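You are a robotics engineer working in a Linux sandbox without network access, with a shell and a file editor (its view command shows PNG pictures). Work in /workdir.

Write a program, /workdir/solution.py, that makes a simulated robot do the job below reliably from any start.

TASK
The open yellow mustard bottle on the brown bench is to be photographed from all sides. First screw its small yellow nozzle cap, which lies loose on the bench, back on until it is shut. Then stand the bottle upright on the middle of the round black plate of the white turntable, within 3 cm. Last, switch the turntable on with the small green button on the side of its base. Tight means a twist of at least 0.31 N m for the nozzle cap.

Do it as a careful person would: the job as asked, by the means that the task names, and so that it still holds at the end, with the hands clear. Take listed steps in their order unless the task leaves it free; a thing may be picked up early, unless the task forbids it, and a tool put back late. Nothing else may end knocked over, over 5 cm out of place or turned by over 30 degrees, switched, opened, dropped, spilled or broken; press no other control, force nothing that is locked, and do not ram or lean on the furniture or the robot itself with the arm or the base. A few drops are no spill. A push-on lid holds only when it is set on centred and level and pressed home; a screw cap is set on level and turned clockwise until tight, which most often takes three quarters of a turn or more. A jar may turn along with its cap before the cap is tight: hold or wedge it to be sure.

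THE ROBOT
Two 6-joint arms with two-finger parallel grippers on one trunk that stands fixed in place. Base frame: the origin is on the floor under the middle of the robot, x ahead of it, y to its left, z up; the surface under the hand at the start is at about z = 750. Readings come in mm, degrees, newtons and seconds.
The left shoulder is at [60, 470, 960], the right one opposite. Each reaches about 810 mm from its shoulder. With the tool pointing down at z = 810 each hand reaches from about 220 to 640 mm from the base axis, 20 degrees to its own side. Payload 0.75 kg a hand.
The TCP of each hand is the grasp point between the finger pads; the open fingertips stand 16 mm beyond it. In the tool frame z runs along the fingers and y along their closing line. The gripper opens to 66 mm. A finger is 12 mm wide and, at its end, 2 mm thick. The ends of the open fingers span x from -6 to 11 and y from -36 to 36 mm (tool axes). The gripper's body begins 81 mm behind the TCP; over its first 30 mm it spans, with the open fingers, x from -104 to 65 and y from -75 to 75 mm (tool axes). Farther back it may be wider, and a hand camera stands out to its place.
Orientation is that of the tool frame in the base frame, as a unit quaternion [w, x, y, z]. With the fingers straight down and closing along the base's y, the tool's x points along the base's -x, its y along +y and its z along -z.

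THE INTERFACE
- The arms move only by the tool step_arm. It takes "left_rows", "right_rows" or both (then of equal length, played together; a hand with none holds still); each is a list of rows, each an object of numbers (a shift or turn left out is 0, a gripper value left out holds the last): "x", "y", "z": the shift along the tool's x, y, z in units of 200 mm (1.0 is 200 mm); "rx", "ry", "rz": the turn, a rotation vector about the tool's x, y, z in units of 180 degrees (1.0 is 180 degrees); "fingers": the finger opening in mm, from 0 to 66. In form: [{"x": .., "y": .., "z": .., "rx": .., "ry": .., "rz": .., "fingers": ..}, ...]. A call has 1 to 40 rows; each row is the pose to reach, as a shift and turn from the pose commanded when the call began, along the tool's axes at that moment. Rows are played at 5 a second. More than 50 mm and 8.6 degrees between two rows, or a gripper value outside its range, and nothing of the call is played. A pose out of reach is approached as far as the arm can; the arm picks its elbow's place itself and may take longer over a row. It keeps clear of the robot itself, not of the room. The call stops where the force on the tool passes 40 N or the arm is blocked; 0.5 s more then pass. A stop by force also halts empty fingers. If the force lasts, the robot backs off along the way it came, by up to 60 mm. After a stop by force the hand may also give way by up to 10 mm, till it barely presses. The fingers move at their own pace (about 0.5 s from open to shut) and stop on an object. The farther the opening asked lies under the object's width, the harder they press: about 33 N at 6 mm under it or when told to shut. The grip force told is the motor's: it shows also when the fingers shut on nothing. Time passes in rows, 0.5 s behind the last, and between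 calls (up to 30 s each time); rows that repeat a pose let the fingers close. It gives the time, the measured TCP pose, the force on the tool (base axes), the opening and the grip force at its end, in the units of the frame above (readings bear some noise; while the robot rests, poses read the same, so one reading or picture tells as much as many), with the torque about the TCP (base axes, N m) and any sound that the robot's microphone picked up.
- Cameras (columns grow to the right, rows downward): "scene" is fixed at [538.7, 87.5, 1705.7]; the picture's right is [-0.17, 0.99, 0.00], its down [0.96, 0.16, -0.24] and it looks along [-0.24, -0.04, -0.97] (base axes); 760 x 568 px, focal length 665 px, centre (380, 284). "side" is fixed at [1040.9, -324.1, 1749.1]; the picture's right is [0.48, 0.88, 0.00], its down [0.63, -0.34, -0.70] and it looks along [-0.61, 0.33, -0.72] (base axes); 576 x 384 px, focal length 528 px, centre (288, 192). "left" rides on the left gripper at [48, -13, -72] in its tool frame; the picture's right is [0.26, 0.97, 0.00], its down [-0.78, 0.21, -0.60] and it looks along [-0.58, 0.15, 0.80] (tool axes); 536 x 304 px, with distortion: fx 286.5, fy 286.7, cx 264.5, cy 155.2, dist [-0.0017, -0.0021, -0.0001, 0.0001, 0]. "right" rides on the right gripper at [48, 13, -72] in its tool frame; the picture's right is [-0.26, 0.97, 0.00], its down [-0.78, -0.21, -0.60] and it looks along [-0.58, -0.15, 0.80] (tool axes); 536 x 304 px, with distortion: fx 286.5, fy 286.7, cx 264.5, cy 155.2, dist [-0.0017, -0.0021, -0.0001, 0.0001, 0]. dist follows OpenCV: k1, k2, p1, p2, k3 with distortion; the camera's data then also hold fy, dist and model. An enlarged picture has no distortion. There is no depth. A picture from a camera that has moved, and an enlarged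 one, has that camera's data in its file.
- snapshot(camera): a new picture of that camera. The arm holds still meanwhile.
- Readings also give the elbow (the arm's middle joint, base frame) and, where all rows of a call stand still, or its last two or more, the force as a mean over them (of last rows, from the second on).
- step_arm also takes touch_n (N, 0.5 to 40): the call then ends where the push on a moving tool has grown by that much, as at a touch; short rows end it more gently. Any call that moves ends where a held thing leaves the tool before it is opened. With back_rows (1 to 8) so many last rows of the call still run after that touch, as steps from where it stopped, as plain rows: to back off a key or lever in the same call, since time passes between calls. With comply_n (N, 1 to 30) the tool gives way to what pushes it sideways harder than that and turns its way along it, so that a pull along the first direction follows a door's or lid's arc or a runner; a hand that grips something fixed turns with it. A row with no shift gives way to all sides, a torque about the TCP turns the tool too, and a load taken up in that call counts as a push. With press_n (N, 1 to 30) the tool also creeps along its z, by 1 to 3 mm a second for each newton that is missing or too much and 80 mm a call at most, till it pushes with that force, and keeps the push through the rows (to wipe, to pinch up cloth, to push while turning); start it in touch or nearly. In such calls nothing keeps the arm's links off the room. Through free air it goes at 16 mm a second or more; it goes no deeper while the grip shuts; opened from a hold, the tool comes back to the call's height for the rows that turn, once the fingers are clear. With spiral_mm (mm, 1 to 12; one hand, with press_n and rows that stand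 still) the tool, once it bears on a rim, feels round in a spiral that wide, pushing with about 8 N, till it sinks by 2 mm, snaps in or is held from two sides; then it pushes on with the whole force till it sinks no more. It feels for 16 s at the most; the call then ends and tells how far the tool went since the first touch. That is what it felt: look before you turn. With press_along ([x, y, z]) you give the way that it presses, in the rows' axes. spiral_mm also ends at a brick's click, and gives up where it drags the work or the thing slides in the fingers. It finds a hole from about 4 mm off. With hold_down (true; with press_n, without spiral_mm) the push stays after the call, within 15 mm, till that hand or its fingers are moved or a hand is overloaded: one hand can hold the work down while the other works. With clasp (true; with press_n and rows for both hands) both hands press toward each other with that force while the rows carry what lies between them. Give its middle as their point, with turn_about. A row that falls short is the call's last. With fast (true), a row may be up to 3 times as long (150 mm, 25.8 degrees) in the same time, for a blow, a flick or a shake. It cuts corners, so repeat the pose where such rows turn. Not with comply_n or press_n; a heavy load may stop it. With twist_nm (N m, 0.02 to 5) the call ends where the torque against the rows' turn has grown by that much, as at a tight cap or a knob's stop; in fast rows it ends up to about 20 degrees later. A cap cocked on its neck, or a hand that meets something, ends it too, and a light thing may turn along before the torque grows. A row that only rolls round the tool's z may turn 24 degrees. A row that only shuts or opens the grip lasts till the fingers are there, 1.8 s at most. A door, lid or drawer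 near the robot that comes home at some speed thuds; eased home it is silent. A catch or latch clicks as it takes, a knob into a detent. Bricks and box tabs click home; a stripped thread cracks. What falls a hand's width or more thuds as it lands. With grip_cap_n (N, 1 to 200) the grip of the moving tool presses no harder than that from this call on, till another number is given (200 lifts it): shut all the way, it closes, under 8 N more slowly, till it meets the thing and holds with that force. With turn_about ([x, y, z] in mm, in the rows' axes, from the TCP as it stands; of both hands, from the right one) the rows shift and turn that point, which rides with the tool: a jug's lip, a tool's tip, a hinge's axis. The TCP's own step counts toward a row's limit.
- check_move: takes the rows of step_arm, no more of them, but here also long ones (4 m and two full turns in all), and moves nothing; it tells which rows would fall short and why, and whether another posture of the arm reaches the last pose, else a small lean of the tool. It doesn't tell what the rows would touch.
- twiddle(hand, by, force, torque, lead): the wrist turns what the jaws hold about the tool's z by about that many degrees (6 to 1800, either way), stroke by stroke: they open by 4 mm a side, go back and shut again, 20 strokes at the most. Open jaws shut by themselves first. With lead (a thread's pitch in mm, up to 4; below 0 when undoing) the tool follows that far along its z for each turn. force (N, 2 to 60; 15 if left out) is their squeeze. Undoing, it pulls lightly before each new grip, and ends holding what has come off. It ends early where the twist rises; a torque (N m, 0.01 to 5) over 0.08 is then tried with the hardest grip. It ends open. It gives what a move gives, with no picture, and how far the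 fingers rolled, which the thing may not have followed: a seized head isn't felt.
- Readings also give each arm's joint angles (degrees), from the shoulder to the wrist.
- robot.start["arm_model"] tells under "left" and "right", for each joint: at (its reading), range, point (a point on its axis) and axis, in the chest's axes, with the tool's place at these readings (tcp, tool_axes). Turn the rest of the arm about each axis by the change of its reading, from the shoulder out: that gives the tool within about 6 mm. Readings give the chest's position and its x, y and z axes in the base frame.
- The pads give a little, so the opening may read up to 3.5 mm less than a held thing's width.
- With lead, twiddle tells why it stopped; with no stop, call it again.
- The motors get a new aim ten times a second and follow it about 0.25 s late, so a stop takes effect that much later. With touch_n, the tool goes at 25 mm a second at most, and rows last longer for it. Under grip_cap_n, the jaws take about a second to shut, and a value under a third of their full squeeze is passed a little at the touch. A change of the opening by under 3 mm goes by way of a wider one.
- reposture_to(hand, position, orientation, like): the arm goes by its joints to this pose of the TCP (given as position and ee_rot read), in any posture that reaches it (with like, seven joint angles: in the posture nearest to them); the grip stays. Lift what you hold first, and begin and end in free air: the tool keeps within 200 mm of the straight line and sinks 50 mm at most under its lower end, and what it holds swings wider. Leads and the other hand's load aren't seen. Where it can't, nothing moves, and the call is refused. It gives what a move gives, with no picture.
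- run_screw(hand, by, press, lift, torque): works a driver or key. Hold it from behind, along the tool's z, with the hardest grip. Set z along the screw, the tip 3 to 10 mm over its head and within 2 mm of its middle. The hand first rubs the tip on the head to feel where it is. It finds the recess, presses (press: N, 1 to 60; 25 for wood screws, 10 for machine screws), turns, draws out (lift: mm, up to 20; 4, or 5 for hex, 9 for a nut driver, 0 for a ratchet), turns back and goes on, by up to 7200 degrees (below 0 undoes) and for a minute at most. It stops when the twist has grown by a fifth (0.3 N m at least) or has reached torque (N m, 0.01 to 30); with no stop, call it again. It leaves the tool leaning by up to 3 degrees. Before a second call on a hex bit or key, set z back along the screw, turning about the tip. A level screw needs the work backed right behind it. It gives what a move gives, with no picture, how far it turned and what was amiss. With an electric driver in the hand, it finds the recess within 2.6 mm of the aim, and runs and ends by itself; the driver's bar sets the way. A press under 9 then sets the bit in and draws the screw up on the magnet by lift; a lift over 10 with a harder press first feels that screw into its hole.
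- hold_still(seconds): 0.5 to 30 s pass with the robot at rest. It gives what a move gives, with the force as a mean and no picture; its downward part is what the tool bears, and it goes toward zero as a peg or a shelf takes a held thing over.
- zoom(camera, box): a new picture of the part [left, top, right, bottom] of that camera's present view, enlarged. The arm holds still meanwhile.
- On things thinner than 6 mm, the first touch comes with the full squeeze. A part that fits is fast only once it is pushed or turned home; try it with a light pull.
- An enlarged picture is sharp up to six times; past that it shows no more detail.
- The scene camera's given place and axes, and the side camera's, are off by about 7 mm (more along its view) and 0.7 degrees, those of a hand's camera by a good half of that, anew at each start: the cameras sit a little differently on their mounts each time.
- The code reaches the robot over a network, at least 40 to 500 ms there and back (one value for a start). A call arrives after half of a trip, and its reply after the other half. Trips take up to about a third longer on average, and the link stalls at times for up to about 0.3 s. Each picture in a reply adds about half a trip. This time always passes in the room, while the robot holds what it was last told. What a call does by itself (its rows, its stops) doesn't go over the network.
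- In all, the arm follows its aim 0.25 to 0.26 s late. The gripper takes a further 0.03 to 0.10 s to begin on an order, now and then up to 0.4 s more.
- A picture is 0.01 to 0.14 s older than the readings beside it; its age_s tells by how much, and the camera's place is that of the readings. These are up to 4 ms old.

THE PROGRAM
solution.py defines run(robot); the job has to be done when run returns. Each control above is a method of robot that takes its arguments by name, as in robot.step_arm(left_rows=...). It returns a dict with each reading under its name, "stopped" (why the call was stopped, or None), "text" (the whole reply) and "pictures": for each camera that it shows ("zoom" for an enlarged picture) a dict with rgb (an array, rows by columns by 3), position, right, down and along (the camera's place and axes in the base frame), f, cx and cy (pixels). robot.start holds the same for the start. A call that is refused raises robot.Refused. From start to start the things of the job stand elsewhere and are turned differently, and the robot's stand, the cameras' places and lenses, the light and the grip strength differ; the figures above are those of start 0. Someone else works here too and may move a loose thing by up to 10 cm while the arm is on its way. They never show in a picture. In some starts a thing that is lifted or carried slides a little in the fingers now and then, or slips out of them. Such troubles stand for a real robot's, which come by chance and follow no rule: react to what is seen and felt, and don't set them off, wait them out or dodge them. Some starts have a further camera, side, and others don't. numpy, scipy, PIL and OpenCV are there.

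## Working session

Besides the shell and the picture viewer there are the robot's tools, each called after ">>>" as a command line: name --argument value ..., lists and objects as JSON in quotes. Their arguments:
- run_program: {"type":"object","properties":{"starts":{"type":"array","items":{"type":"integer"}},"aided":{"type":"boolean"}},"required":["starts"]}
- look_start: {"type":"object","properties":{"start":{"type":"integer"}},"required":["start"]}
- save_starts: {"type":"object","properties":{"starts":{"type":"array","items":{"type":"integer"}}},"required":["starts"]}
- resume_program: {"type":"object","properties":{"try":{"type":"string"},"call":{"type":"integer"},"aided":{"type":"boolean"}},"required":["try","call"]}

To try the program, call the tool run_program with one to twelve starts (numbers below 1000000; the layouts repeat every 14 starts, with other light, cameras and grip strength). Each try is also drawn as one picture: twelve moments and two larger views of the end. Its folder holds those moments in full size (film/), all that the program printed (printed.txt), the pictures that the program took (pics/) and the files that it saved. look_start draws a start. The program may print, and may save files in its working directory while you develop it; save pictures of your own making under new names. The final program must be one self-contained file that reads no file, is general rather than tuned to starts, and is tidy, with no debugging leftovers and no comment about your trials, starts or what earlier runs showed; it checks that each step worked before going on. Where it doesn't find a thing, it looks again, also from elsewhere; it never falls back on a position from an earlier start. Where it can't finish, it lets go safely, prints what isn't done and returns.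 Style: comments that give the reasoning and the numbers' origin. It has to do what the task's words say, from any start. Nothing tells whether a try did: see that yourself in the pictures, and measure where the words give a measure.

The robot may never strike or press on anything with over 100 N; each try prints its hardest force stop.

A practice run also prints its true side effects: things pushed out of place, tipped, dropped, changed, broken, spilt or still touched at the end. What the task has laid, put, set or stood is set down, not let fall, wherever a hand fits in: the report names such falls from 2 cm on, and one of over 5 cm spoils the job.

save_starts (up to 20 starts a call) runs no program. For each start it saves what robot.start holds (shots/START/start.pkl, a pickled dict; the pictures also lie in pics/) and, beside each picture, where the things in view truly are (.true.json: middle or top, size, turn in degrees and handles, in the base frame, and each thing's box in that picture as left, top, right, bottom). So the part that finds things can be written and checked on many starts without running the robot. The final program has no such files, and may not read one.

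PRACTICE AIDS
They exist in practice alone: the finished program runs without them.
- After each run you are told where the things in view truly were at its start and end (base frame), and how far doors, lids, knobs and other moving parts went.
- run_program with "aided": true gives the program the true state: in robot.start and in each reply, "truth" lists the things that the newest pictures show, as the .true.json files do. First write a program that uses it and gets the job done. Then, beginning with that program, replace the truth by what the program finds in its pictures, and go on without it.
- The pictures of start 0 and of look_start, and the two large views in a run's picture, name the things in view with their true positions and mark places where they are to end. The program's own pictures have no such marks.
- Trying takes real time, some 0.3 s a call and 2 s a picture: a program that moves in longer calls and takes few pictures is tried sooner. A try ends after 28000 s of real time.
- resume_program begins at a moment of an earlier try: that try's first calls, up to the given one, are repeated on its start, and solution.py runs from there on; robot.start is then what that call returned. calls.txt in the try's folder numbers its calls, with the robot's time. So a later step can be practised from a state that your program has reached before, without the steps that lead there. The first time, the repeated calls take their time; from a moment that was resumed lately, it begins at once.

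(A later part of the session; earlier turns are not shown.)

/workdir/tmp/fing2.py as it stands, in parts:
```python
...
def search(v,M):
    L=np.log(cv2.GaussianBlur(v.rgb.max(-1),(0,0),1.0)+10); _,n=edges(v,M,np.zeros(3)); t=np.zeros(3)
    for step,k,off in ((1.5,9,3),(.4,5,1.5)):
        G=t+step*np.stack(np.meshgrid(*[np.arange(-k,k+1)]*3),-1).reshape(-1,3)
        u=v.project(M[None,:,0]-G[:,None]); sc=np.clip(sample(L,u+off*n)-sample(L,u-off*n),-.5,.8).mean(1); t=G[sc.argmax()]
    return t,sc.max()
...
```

>>> run_program --starts '[0,1,3,4,5,6,8,10,11,12]' --aided true

```text
start 0: the program ran to its end; ended at 419 s after 247 calls; force stops 0; side effects: none; picture: runs/034_start0/film.png
truly, at the start (base frame, mm): mustard bottle middle [573.0, 27.0, 830.0], turned 180.0 degrees; photo turntable top [470.0, 200.0, 797.0], turned 0.0 degrees; turntable button middle [373.0, 142.0, 769.0], slid to -0.0 (shut 0.0, open 2.0); nozzle cap middle [400.0, -98.0, 767.0], turned 180.0 degrees; turntable plate middle [470.0, 200.0, 793.0], turned to -0.0 degrees (shut 0.0, open 90.0); photo turntable middle [470.0, 200.0, 768.0], turned -90.0 degrees; battery pack middle [576.0, 200.0, 769.0], turned -90.0 degrees; soup can middle [620.0, -198.0, 801.0], turned 180.0 degrees
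truly, at the end (base frame, mm): mustard bottle middle [466.0, 198.0, 877.0], turned 41.0 degrees; photo turntable top [470.0, 200.0, 797.0], turned -26.0 degrees; turntable button middle [373.0, 142.0, 769.0], slid to -0.0 (shut 0.0, open 2.0); nozzle cap middle [466.0, 198.0, 966.0], turned 137.0 degrees
truly, parts that move: turntable button slides from 0 (shut) to 2 (open) mm: -0 at the start, -0 to 1.1 on the way, -0 at the end; turntable plate turns from 0 (shut) to 90 (open) degrees: -0 at the start, -0 to 189.2 on the way, 189.2 at the end

start 1: the program ran to its end; ended at 424 s after 231 calls; force stops 0; side effects: none; picture: runs/034_start1/film.png
truly, at the start (base frame, mm): mustard bottle middle [444.0, -171.0, 830.0], turned 180.0 degrees; photo turntable top [470.0, 100.0, 797.0], turned 0.0 degrees; turntable button middle [373.0, 42.0, 769.0], slid to -0.0 (shut 0.0, open 2.0); nozzle cap middle [299.0, -230.0, 767.0], turned 180.0 degrees; turntable plate middle [470.0, 100.0, 793.0], turned to -0.0 degrees (shut 0.0, open 90.0); soup can middle [519.0, -330.0, 801.0], turned 180.0 degrees; photo turntable middle [470.0, 100.0, 768.0], turned -90.0 degrees; battery pack middle [576.0, 100.0, 769.0], turned -90.0 degrees
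truly, at the end (base frame, mm): mustard bottle middle [478.0, 98.0, 877.0], turned -104.0 degrees; photo turntable top [470.0, 100.0, 797.0], turned 2.0 degrees; turntable button middle [373.0, 42.0, 769.0], slid to -0.0 (shut 0.0, open 2.0); soup can middle [519.0, -330.0, 801.0], turned 180.0 degrees
truly, parts that move: turntable button slides from 0 (shut) to 2 (open) mm: -0 at the start, -0 to 0.8 on the way, -0 at the end; turntable plate turns from 0 (shut) to 90 (open) degrees: -0 at the start, -0.1 to 203.9 on the way, 203.9 at the end

start 3: the program ran to its end; ended at 371 s after 249 calls; force stops 0; side effects: none; picture: runs/034_start3/film.png
truly, at the start (base frame, mm): mustard bottle middle [420.0, 56.0, 830.0], turned 180.0 degrees; photo turntable top [420.0, 200.0, 797.0], turned 0.0 degrees; nozzle cap middle [350.0, -188.0, 767.0], turned -180.0 degrees; turntable plate middle [420.0, 200.0, 793.0], turned to -0.0 degrees (shut 0.0, open 90.0); photo turntable middle [420.0, 200.0, 768.0], turned -90.0 degrees; soup can middle [570.0, -288.0, 801.0], turned 180.0 degrees; battery pack middle [526.0, 200.0, 769.0], turned -90.0 degrees
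truly, at the end (base frame, mm): mustard bottle middle [423.0, 199.0, 877.0], turned 52.0 degrees; photo turntable top [420.0, 200.0, 797.0], turned -68.0 degrees; turntable button middle [323.0, 142.0, 769.0], slid to -0.0 (shut 0.0, open 2.0); nozzle cap middle [423.0, 199.0, 966.0], turned 125.0 degrees
truly, parts that move: turntable plate turns from 0 (shut) to 90 (open) degrees: -0 at the start, -0.3 to 177.9 on the way, 177.9 at the end; turntable button slides from 0 (shut) to 2 (open) mm: -0 at the start, -0 to 1.1 on the way, -0 at the end

start 4: the program ran to its end; ended at 437 s after 293 calls; force stops 0; side effects: none; picture: runs/034_start4/film.png
truly, at the start (base frame, mm): mustard bottle middle [563.0, -51.0, 830.0], turned 180.0 degrees; photo turntable top [470.0, 200.0, 797.0], turned 0.0 degrees; turntable plate middle [470.0, 200.0, 793.0], turned to -0.0 degrees (shut 0.0, open 90.0); photo turntable middle [470.0, 200.0, 768.0], turned -90.0 degrees; battery pack middle [576.0, 200.0, 769.0], turned -90.0 degrees; nozzle cap middle [400.0, -99.0, 767.0], turned 180.0 degrees
truly, at the end (base frame, mm): mustard bottle middle [476.0, 198.0, 877.0], turned -155.0 degrees; photo turntable top [470.0, 200.0, 797.0], turned -49.0 degrees; turntable button middle [373.0, 142.0, 769.0], slid to -0.0 (shut 0.0, open 2.0); nozzle cap middle [476.0, 198.0, 966.0], turned 49.0 degrees
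truly, parts that move: turntable plate turns from 0 (shut) to 90 (open) degrees: -0 at the start, -1.3 to 185.6 on the way, 185.6 at the end; turntable button slides from 0 (shut) to 2 (open) mm: -0 at the start, -0 to 1.4 on the way, -0 at the end

start 5: the program ran to its end; ended at 470 s after 248 calls; force stops 0; side effects: none; picture: runs/034_start5/film.png
truly, at the start (base frame, mm): mustard bottle middle [370.0, 26.0, 830.0], turned 180.0 degrees; photo turntable top [520.0, 200.0, 797.0], turned 0.0 degrees; turntable button middle [423.0, 142.0, 769.0], slid to -0.0 (shut 0.0, open 2.0); nozzle cap middle [308.0, -130.0, 767.0], turned 180.0 degrees; soup can middle [528.0, -230.0, 801.0], turned 180.0 degrees; turntable plate middle [520.0, 200.0, 793.0], turned to -0.0 degrees (shut 0.0, open 90.0); photo turntable middle [520.0, 200.0, 768.0], turned -90.0 degrees
truly, at the end (base frame, mm): mustard bottle middle [527.0, 196.0, 877.0], turned 87.0 degrees; photo turntable top [520.0, 200.0, 797.0], turned 7.0 degrees; turntable button middle [423.0, 142.0, 769.0], slid to -0.0 (shut 0.0, open 2.0); nozzle cap middle [527.0, 196.0, 966.0], turned 152.0 degrees
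truly, parts that move: turntable button slides from 0 (shut) to 2 (open) mm: -0 at the start, -0 to 1.2 on the way, -0 at the end; turntable plate turns from 0 (shut) to 90 (open) degrees: -0 at the start, -2.1 to 207.9 on the way, 207.9 at the end

start 6: the program ran to its end; ended at 339 s after 225 calls; force stops 0; side effects: none; picture: runs/034_start6/film.png
truly, at the start (base frame, mm): mustard bottle middle [389.0, -147.0, 830.0], turned 180.0 degrees; photo turntable top [470.0, 150.0, 797.0], turned 0.0 degrees; turntable button middle [373.0, 92.0, 769.0], slid to -0.0 (shut 0.0, open 2.0); nozzle cap middle [400.0, -245.0, 767.0], turned 180.0 degrees; turntable plate middle [470.0, 150.0, 793.0], turned to -0.0 degrees (shut 0.0, open 90.0); photo turntable middle [470.0, 150.0, 768.0], turned -90.0 degrees; battery pack middle [576.0, 150.0, 769.0], turned -90.0 degrees; soup can middle [620.0, -345.0, 801.0], turned 180.0 degrees
truly, at the end (base frame, mm): mustard bottle middle [464.0, 145.0, 877.0], turned -157.0 degrees; photo turntable top [470.0, 150.0, 797.0], turned -56.0 degrees; turntable button middle [373.0, 92.0, 769.0], slid to -0.0 (shut 0.0, open 2.0); nozzle cap middle [464.0, 145.0, 966.0], turned 82.0 degrees
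truly, parts that move: turntable button slides from 0 (shut) to 2 (open) mm: -0 at the start, -0 to 1.5 on the way, -0 at the end; turntable plate turns from 0 (shut) to 90 (open) degrees: -0 at the start, -0 to 182.4 on the way, 182.4 at the end

start 8: the program ran to its end; ended at 441 s after 239 calls; force stops 0; side effects: none; picture: runs/034_start8/film.png
truly, at the start (base frame, mm): mustard bottle middle [453.0, -168.0, 830.0], turned 180.0 degrees; photo turntable top [470.0, 100.0, 797.0], turned 0.0 degrees; turntable button middle [373.0, 42.0, 769.0], slid to -0.0 (shut 0.0, open 2.0); turntable plate middle [470.0, 100.0, 793.0], turned to -0.0 degrees (shut 0.0, open 90.0); photo turntable middle [470.0, 100.0, 768.0], turned -90.0 degrees; battery pack middle [576.0, 100.0, 769.0], turned -90.0 degrees; nozzle cap middle [353.0, -230.0, 767.0], turned -180.0 degrees
truly, at the end (base frame, mm): mustard bottle middle [476.0, 96.0, 877.0], turned -91.0 degrees; photo turntable top [470.0, 100.0, 797.0], turned 16.0 degrees; turntable button middle [373.0, 42.0, 769.0], slid to -0.0 (shut 0.0, open 2.0)
truly, parts that move: turntable button slides from 0 (shut) to 2 (open) mm: -0 at the start, -0 to 1.6 on the way, -0 at the end; turntable plate turns from 0 (shut) to 90 (open) degrees: -0 at the start, -1 to 213 on the way, 213 at the end

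start 10: the program ran to its end; ended at 356 s after 231 calls; force stops 0; side effects: none; picture: runs/034_start10/film.png
truly, at the start (base frame, mm): mustard bottle middle [316.0, -46.0, 830.0], turned 180.0 degrees; photo turntable top [520.0, 200.0, 797.0], turned 0.0 degrees; turntable button middle [423.0, 142.0, 769.0], slid to -0.0 (shut 0.0, open 2.0); turntable plate middle [520.0, 200.0, 793.0], turned to -0.0 degrees (shut 0.0, open 90.0); nozzle cap middle [319.0, -130.0, 767.0], turned 180.0 degrees; photo turntable middle [520.0, 200.0, 768.0], turned -90.0 degrees; battery pack middle [626.0, 200.0, 769.0], turned -90.0 degrees; soup can middle [539.0, -230.0, 801.0], turned 180.0 degrees
truly, at the end (base frame, mm): mustard bottle middle [526.0, 192.0, 877.0], turned -116.0 degrees; photo turntable top [520.0, 200.0, 797.0], turned -53.0 degrees; turntable button middle [423.0, 142.0, 769.0], slid to -0.0 (shut 0.0, open 2.0); nozzle cap middle [526.0, 192.0, 966.0], turned 134.0 degrees
truly, parts that move: turntable button slides from 0 (shut) to 2 (open) mm: -0 at the start, -0 to 1.3 on the way, -0 at the end; turntable plate turns from 0 (shut) to 90 (open) degrees: -0 at the start, -0.1 to 188.2 on the way, 188.2 at the end

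start 11: the program ran to its end; ended at 377 s after 226 calls; force stops 0; side effects: none; picture: runs/034_start11/film.png
truly, at the start (base frame, mm): mustard bottle middle [484.0, -122.0, 830.0], turned 180.0 degrees; photo turntable top [470.0, 100.0, 797.0], turned 0.0 degrees; turntable button middle [373.0, 42.0, 769.0], slid to -0.0 (shut 0.0, open 2.0); turntable plate middle [470.0, 100.0, 793.0], turned to -0.0 degrees (shut 0.0, open 90.0); photo turntable middle [470.0, 100.0, 768.0], turned -90.0 degrees; nozzle cap middle [341.0, -230.0, 767.0], turned 180.0 degrees; battery pack middle [576.0, 100.0, 769.0], turned -90.0 degrees; soup can middle [561.0, -330.0, 801.0], turned 180.0 degrees
truly, at the end (base frame, mm): mustard bottle middle [472.0, 95.0, 877.0], turned -124.0 degrees; photo turntable top [470.0, 100.0, 797.0], turned -33.0 degrees; turntable button middle [373.0, 42.0, 769.0], slid to -0.0 (shut 0.0, open 2.0)
truly, parts that move: turntable button slides from 0 (shut) to 2 (open) mm: -0 at the start, -0 to 0.8 on the way, -0 at the end; turntable plate turns from 0 (shut) to 90 (open) degrees: -0 at the start, -0 to 187.6 on the way, 187.6 at the end

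start 12: the program ran to its end; ended at 394 s after 268 calls; force stops 0; side effects: none; picture: runs/034_start12/film.png
truly, at the start (base frame, mm): mustard bottle middle [378.0, -150.0, 830.0], turned 180.0 degrees; photo turntable top [420.0, 100.0, 797.0], turned 0.0 degrees; turntable plate middle [420.0, 100.0, 793.0], turned to -0.0 degrees (shut 0.0, open 90.0); photo turntable middle [420.0, 100.0, 768.0], turned -90.0 degrees; battery pack middle [526.0, 100.0, 769.0], turned -90.0 degrees; nozzle cap middle [417.0, -230.0, 767.0], turned 180.0 degrees
truly, at the end (base frame, mm): mustard bottle middle [419.0, 91.0, 877.0], turned -171.0 degrees; photo turntable top [420.0, 100.0, 797.0], turned -60.0 degrees; turntable button middle [323.0, 42.0, 769.0], slid to -0.0 (shut 0.0, open 2.0)
truly, parts that move: turntable plate turns from 0 (shut) to 90 (open) degrees: -0 at the start, -0.3 to 177.7 on the way, 177.7 at the end; turntable button slides from 0 (shut) to 2 (open) mm: -0 at the start, -0 to 1.7 on the way, -0 at the end
```

```bash
cd /workdir; cp solution.py tmp/sol_v2_dev.py; cp -r src tmp/src_v2; python3 tmp/res.py 034; cat > tmp/slides.py <<'EOF'
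import sys,glob,re
for d in sorted(glob.glob(f'/workdir/runs/{sys.argv[1]}_*'), key=lambda d:int(d.split('start')[-1])):
    out=[]
    for l in open(d+'/log.txt'):
        m=re.search(r'T (lifted|carried|down|open|tight|touched|pressed|setback).*mus \[([^]]*)\] y(\S+) t(\d+)(.*)',l)
        if m: out.append(f"{m[1][:4]} z{float(m[2].split(',')[2]):.0f}t{m[4]}"+(re.sub(r'[ .]+',' ',m[5]) if m[1] in('tight','touched') else ''))
        m=re.search(r'in-hand (None|\[[^]]*\])',l)
        if m: out.append('('+(m[1] if m[1]=='None' else m[1][1:-1].split()[-1])+')')
    print(d.split('_')[-1],' '.join(out))
EOF
python3 tmp/slides.py 034
```

```text
== 034_start0 
   cm-147, 6:mv l10 s80 l30, cm15, 110:spiral, 159:tight 355.4 0.66, oc252, 170:mv l40 s0 l90, oc4, 222:press, 239:heard: click, oc5
== 034_start1 
   cm-87, 5:mv r70 s0 l30, cm33, 145:tight 361.5 0.7, oc209, 156:mv l40 s0 l90, oc8, 207:press, 223:heard: click, oc8
== 034_start3 
   cm-75, 6:mv l55 s0 l90, cm22, 117:spiral, 162:tight 352.3 0.72, oc271, 173:mv l10 s0 l90, oc2, 227:press, 241:heard: click, oc3
== 034_start4 
   cm-92, 7:mv r55 s80 l90, cm0, 67:mv l55 s0 l30, cm13, 206:tight 358.8 0.65, oc284, 217:mv l40 s0 l90, oc6, 270:press, 285:heard: click, oc7
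== 034_start5 
   cm-28, 5:mv l70 s0 l30, cm20, 119:spiral, 162:tight 348.5 0.67, oc287, 173:mv l40 s0 l90, oc7, 226:press, 240:heard: click, oc8
== 034_start6 
   cm-64, 5:mv r70 s0 l30, cm39, 140:tight 357.9 0.65, oc273, 151:mv l40 s0 l90, oc7, 203:press, 217:heard: click, oc9
== 034_start8 
   cm-88, 6:mv r70 s0 l30, cm37, 154:tight 358.8 0.65, oc213, 165:mv l40 s0 l90, oc7, 216:press, 231:heard: click, oc8
== 034_start10 
   cm-22, 5:mv r70 s0 l30, cm24, 145:tight 361.3 0.65, oc279, 156:mv l40 s0 l90, oc10, 208:press, 223:heard: click, oc9
== 034_start11 
   cm-70, 5:mv r55 s0 l30, cm23, 143:tight 351.1 0.63, oc222, 154:mv l25 s0 l90, oc5, 204:press, 218:heard: click, oc5
== 034_start12 
   cm-52, 6:mv r55 s0 l30, cm10, 48:mv r55 s0 l30, cm21, 181:tight 360.5 0.69, oc251, 192:mv l40 s40 l90, oc8, 246:press, 260:heard: click, oc9
start0 (3.4) lift z857t1 (2.1) carr z869t1 (4.3) down z830t0 open z830t0 pres z830t0 touc z830t0 [-2 3 97 ] tigh z831t2 [-3 -2 89 ] (0.1) lift z918t0 (2.2) carr z920t1 (0.3) down z877t0 open z877t0
start1 (-1.5) lift z865t1 (-0.9) carr z863t3 (-1.2) down z830t0 open z830t0 pres z830t0 touc z830t0 [ 0 0 93 ] tigh z831t1 [-2 -1 88 ] (1.2) lift z918t1 (5.8) carr z919t1 (2.7) down z877t0 open z877t0
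start3 (-2.1) lift z920t0 (-1.9) carr z925t3 (-1.3) down z830t1 open z830t0 pres z830t0 touc z830t0 [ 0 1 97 ] tigh z831t2 [ 3 -3 89 ] (0.9) lift z921t0 (1.2) carr z922t2 (2.) down z877t1 open z877t0
start4 (-1.8) lift z916t1 (-1.1) carr z926t3 (-1.5) down z831t2 open z830t0 (None) lift z861t0 (None) carr z864t1 (-1.7) down z830t0 open z830t0 pres z830t0 touc z830t0 [ 0 0 93 ] tigh z830t1 [ 1 1 89 ] (0.8) lift z914t1 (3.2) carr z917t2 (0.6) down z877t0 open z877t0
start5 (-1.5) lift z858t0 (-1.) carr z879t7 (None) down z831t4 open z830t0 pres z830t0 touc z830t0 [ 1 2 98 ] tigh z831t2 [ 2 -4 89 ] (-0.1) lift z923t2 (-0.5) carr z922t3 (0.2) down z877t1 open z877t0
start6 (None) lift z865t1 (3.) carr z855t3 (1.4) down z830t0 open z830t0 pres z830t0 touc z830t0 [ 1 0 93 ] tigh z830t1 [-1 0 89 ] (-0.1) lift z921t1 (1.) carr z921t1 (1.4) down z877t0 open z877t0
start8 (0.8) lift z862t1 (4.7) carr z863t1 (0.3) down z830t0 open z830t0 pres z830t0 touc z830t0 [ 0 -1 93 ] tigh z830t1 [ 0 -1 89 ] (3.7) lift z922t1 (5.6) carr z922t1 (10.7) down z877t1 open z877t0
start10 (0.6) lift z863t0 (0.9) carr z856t4 (0.7) down z831t3 open z830t0 pres z830t0 touc z830t0 [ 0 0 93 ] tigh z831t2 [-2 -1 89 ] (None) lift z917t0 (0.2) carr z921t4 (-3.5) down z877t1 open z877t0
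start11 (-0.4) lift z861t1 (2.5) carr z856t4 (-0.3) down z831t3 open z830t0 pres z830t0 touc z830t0 [ 0 0 93 ] tigh z830t1 [ 0 -1 89 ] (4.9) lift z919t0 (4.2) carr z914t1 (3.1) down z877t0 open z877t0
start12 (-3.1) lift z865t1 (-2.6) carr z865t5 (-2.6) down z830t0 open z830t0 (1.6) lift z865t1 (1.2) carr z862t1 (0.7) down z830t0 open z830t0 pres z830t0 touc z830t0 [ 0 0 93 ] tigh z830t1 [-1 0 89 ] (None) lift z922t1 (None) carr z921t2 (2.2) down z877t0 open z877t0
```

```bash
cd /workdir; ls; cat build.sh; wc -l src/*
```

```text
build.sh
pics
runs
shots
solution.py
src
start0
tmp
#!/bin/bash
# ./build.sh [final | extra.py]
cd /workdir
if [ "$1" = final ]; then cat src/[a-z]_*.py | grep -v '# DEV$' > solution.py
else cat src/[a-z]_*.py src/dev.py $1 > solution.py; fi
python3 -m py_compile solution.py && wc -l solution.py; rm -rf __pycache__
   98 src/a_motion.py
  145 src/b_arm.py
  177 src/c_vision.py
  216 src/d_things.py
   69 src/dev.py
  311 src/e_plan.py
  153 src/f_hand.py
  401 src/g_job.py
 1570 total
```

```bash
cd /workdir; cat src/a_motion.py src/b_arm.py
```

```text
from contextlib import suppress
from functools import cached_property
from itertools import product

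import cv2
import numpy as np
from scipy.optimize import least_squares
from scipy.spatial.transform import Rotation

# ---------------------------------------------------------------- frames

UP = np.array([0.0, 0.0, 1.0])
BENCH_Z = 750.0


def turn(axis, degrees):
    """Rotation matrix about the x (0), y (1) or z (2) axis."""
    c, s = np.cos(np.radians(degrees)), np.sin(np.radians(degrees))
    i, j = (axis + 1) % 3, (axis + 2) % 3
    m = np.eye(3)
    m[i, i], m[i, j], m[j, i], m[j, j] = c, -s, s, c
    return m


def from_rotvec(degrees):
    return Rotation.from_rotvec(degrees, degrees=True).as_matrix()


def to_rotvec(matrix):
    return Rotation.from_matrix(matrix).as_rotvec(degrees=True)


def swing(a, b):
    """The smallest rotation that takes direction a to direction b."""
    axis = np.cross(a, b)
    sine = np.linalg.norm(axis)
    return from_rotvec(axis / max(sine, 1e-12) * np.degrees(np.arctan2(sine, np.dot(a, b))))


def wrap(degrees, period=360.0):
    return (degrees + period / 2) % period - period / 2


def bearing(vector):
    return np.degrees(np.arctan2(vector[1], vector[0]))


def level(heading):
    """Horizontal unit vector of that heading."""
    return turn(2, heading)[:, 0]


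def tool_axes(heading, pitch):
    """Tool pointing `pitch` below level along `heading`, closing sideways, camera underneath."""
    return turn(2, heading) @ turn(1, pitch - 90) @ np.diag([-1.0, 1.0, -1.0])


# ---------------------------------------------------------------- arm kinematics

# Link lengths and the upper arm's crank are those of robot.start["arm_model"].
SHOULDER = {"left": np.array([60.0, 470.0, 960.0]), "right": np.array([60.0, -470.0, 960.0])}
SENSE = {"left": -1.0, "right": 1.0}
UPPER_ARM, FOREARM, HAND, CRANK = 305.9, 300.0, 199.7, 11.23
FLANGE = np.array([[0.0, 0.0, 1.0], [0.0, 1.0, 0.0], [-1.0, 0.0, 0.0]])


def forward(hand, q):
    """TCP pose for the joints base, shoulder, elbow, forearm roll, wrist pitch, wrist roll."""
    base = turn(2, SENSE[hand] * q[0])
    elbow = SHOULDER[hand] + UPPER_ARM * (base @ turn(1, q[1] + CRANK - 90))[:, 0]
    forearm = base @ turn(1, q[1] + q[2] - 90)
    axes = forearm @ turn(0, SENSE[hand] * q[3]) @ turn(1, q[4]) @ turn(0, SENSE[hand] * q[5]) @ FLANGE
    return elbow + FOREARM * forearm[:, 0] + HAND * axes[:, 2], axes


def postures(hand, position, axes):
    """The joints for a TCP pose with the wrist pitched either way; out of reach the elbow comes out straight."""
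    wrist = position - HAND * axes[:, 2] - SHOULDER[hand]
    bend = np.arccos(np.clip((wrist @ wrist - UPPER_ARM**2 - FOREARM**2) / (2 * UPPER_ARM * FOREARM), -1, 1))
    rise = np.arctan2(wrist[2], np.hypot(*wrist[:2]))
    rise += np.arctan2(FOREARM * np.sin(bend), UPPER_ARM + FOREARM * np.cos(bend))
    heading, shoulder, elbow = bearing(wrist), 90 - CRANK - np.degrees(rise), np.degrees(bend) + CRANK
    m = (turn(2, heading) @ turn(1, shoulder + elbow - 90)).T @ axes @ FLANGE.T
    roll, spin = bearing([-m[2, 0], m[1, 0]]), bearing([m[0, 2], m[0, 1]])
    pitch = np.degrees(np.arccos(np.clip(m[0, 0], -1, 1)))
    s = SENSE[hand]
    return [np.array([s * heading, shoulder, elbow, s * wrap(roll + flip), sign * pitch, s * wrap(spin + flip)])
            for flip, sign in ((0, 1), (180, -1))]


def inverse(hand, position, axes, near=np.zeros(6)):
    """The posture whose forearm roll is nearest to that of `near`."""
    return min(postures(hand, position, axes), key=lambda q: abs(q[3] - near[3]))


def alike(hand, pose, joints):
    """The posture whose wrist is pitched the same way as in these joints."""
    return postures(hand, *pose)[int(joints[4] < 0)]


# ---------------------------------------------------------------- moving an arm

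# Friction lets each joint rest anywhere in a band round its command. These are the bands' half widths in
# degrees, found by reversing one joint at a time; the shoulder's is worth 9 mm of height at the hand.
HALF_BAND = np.array([0.18, 1.0, 0.5, 0.15, 0.3, 0.15])
SAG = np.array([0.0, -1.0, -0.3, 0.0, 0.0, 0.0])  # the bands' middles, as command minus reading
LOAD_BAND, LOAD_SAG = np.outer((0.4, -1.1), np.eye(6)[1])  # what the full bottle adds to the two at the shoulder


class Session:
    """The robot and its newest readings."""

    def __init__(self, robot):
        self.robot = robot
        self.readings = robot.start

    def call(self, control, **arguments):
        reply = getattr(self.robot, control)(**arguments)
        if "left_position" in reply:
            self.readings = reply
        return reply


class Arm:
    """One arm, moved to poses as its motors read them, with the joints' friction allowed for."""

    def __init__(self, session, hand):
        self.session, self.hand = session, hand
        self.command = self.pose
        self.sag, self.band, self.loaded = SAG, HALF_BAND, False

    def read(self, name):
        return self.session.readings[f"{self.hand}_{name}"]

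    @property
    def pose(self):
        w, x, y, z = self.read("ee_rot")
        return np.array(self.read("position")), Rotation.from_quat([x, y, z, w]).as_matrix()

    @property
    def joints(self):
        return inverse(self.hand, *self.pose, near=np.delete(self.read("joint angles"), 2))

    @property
    def lag(self):
        q = self.joints
        return wrap(inverse(self.hand, *self.command, near=q) - q)

    def play(self, poses, fingers=None, **options):
        """Command these poses as rows; returns why the call was stopped, or None."""
        path = [self.command]
        for position, orientation in poses:
            start, start_axes = path[-1]
            twist = to_rotvec(orientation @ start_axes.T)
            count = 1 + int(max(np.linalg.norm(position - start) / 48, np.linalg.norm(twist) / 8.3))  # a row's limits
            path += [(start + share * (position - start), from_rotvec(share * twist) @ start_axes)
                     for share in np.arange(1, count + 1) / count]
        for first in range(1, len(path), 20):  # 20 rows turn less than the 180 degrees that a rotation vector holds
            origin, axes = self.command
            rows = []
            for position, orientation in path[first:first + 20]:
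                shift, twist = axes.T @ (position - origin) / 200, to_rotvec(axes.T @ orientation) / 180
                rows.append(dict(zip(("x", "y", "z", "rx", "ry", "rz"), map(float, (*shift, *twist)))))
                if fingers is not None:
                    rows[-1]["fingers"] = float(fingers)
            stopped = self.session.call("step_arm", **{f"{self.hand}_rows": rows}, **options)["stopped"]
            if stopped:
                self.command = self.pose
                return stopped
            self.command = (position, orientation)
        return None

    def move(self, position, axes, step=30.0, free=True, **options):
        """Go in a straight line, `step` mm a row, each joint's command led by its friction band."""
        start, start_axes = self.pose
        twist = to_rotvec(axes @ start_axes.T)
        count = int(max(2, np.ceil(np.linalg.norm(position - start) / step), np.ceil(np.linalg.norm(twist) / 5)))
        q = before = self.joints
        side = np.clip((self.lag - self.sag) / self.band, -1, 1)
        poses = []
        for share in np.arange(1, count + 1) / count:
            ahead = inverse(self.hand, start + share * (position - start), from_rotvec(share * twist) @ start_axes, q)
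            side = np.clip(side + wrap(ahead - q) / self.band, -1, 1)
            q = ahead
            poses.append(forward(self.hand, q + self.sag + side * self.band))
        stopped = self.play(poses + poses[-1:], **options)
        if free and not stopped:
            self.learn(before)
        return stopped

    def learn(self, before):
        """A joint that has just slid rests at its band's edge, which tells where the band lies."""
        q, lag = self.joints, self.lag
        moved = wrap(q - before)
        sag = np.where(abs(moved) > 1.0, lag - np.sign(moved) * self.band, self.sag)
        self.sag = np.clip(sag, lag - 1.3 * self.band, lag + 1.3 * self.band)
        if abs(q[4]) < 15:  # with the wrist straight its two rolls cannot be told apart
            self.sag[[3, 5]] = 0.0

    def bear(self, loaded):
        """Reckon with the bottle's weight from now on, or no longer."""
        self.sag = self.sag + (loaded - self.loaded) * LOAD_SAG
        self.band, self.loaded = HALF_BAND + loaded * LOAD_BAND, loaded

    def nudge(self, shift, twist=(0.0, 0.0, 0.0), **options):
        """Shift and turn the command itself (base axes): small steps that do not jerk a stuck joint loose."""
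        origin, axes = self.command
        count = int(max(2, np.ceil(np.linalg.norm(shift) / 6), np.ceil(np.linalg.norm(twist) / 3)))
        poses = [(origin + share * np.asarray(shift), from_rotvec(share * np.asarray(twist)) @ axes)
                 for share in np.arange(1, count + 1) / count]
        return self.play(poses + poses[-1:], **options)

    def roll(self, degrees, step, **options):
        """Turn the wrist about the tool's z, clockwise as the hand looks, `step` degrees a row."""
        origin, axes = self.command
        count = int(np.ceil(abs(degrees) / step))
        return self.play([(origin, axes @ turn(2, degrees * row / count)) for row in range(1, count + 1)], **options)

    def relax(self):
        """Command the middle of every joint's band, so the arm neither pushes nor moves when it lets go."""
        goal, goal_axes = forward(self.hand, self.joints + self.sag)
        return self.nudge(goal - self.command[0], to_rotvec(goal_axes @ self.command[1].T))

    def repose(self, position, axes, joints):
        """Swing to a pose in free air, in the posture of these joints."""
        x, y, z, w = Rotation.from_matrix(axes).as_quat()
        like, before = np.insert(joints, 2, 0.0), self.joints
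        try:
            stopped = self.session.call("reposture_to", hand=self.hand, position=[float(v) for v in position],
                                        orientation=[float(v) for v in (w, x, y, z)], like=[float(v) for v in like])["stopped"]
        except self.session.robot.Refused as refusal:
            return f"{refusal}; nothing moved"
        if not stopped:
            self.command = np.array(position, float), axes
            self.learn(before)
        elif "nothing moved" not in stopped:
            self.command = self.pose
        return stopped

    def fingers(self, opening, **options):
        """Set the opening and wait for it; returns the opening reached."""
        self.play([self.command] * 4, fingers=opening, **options)
        return self.read("opening")
```

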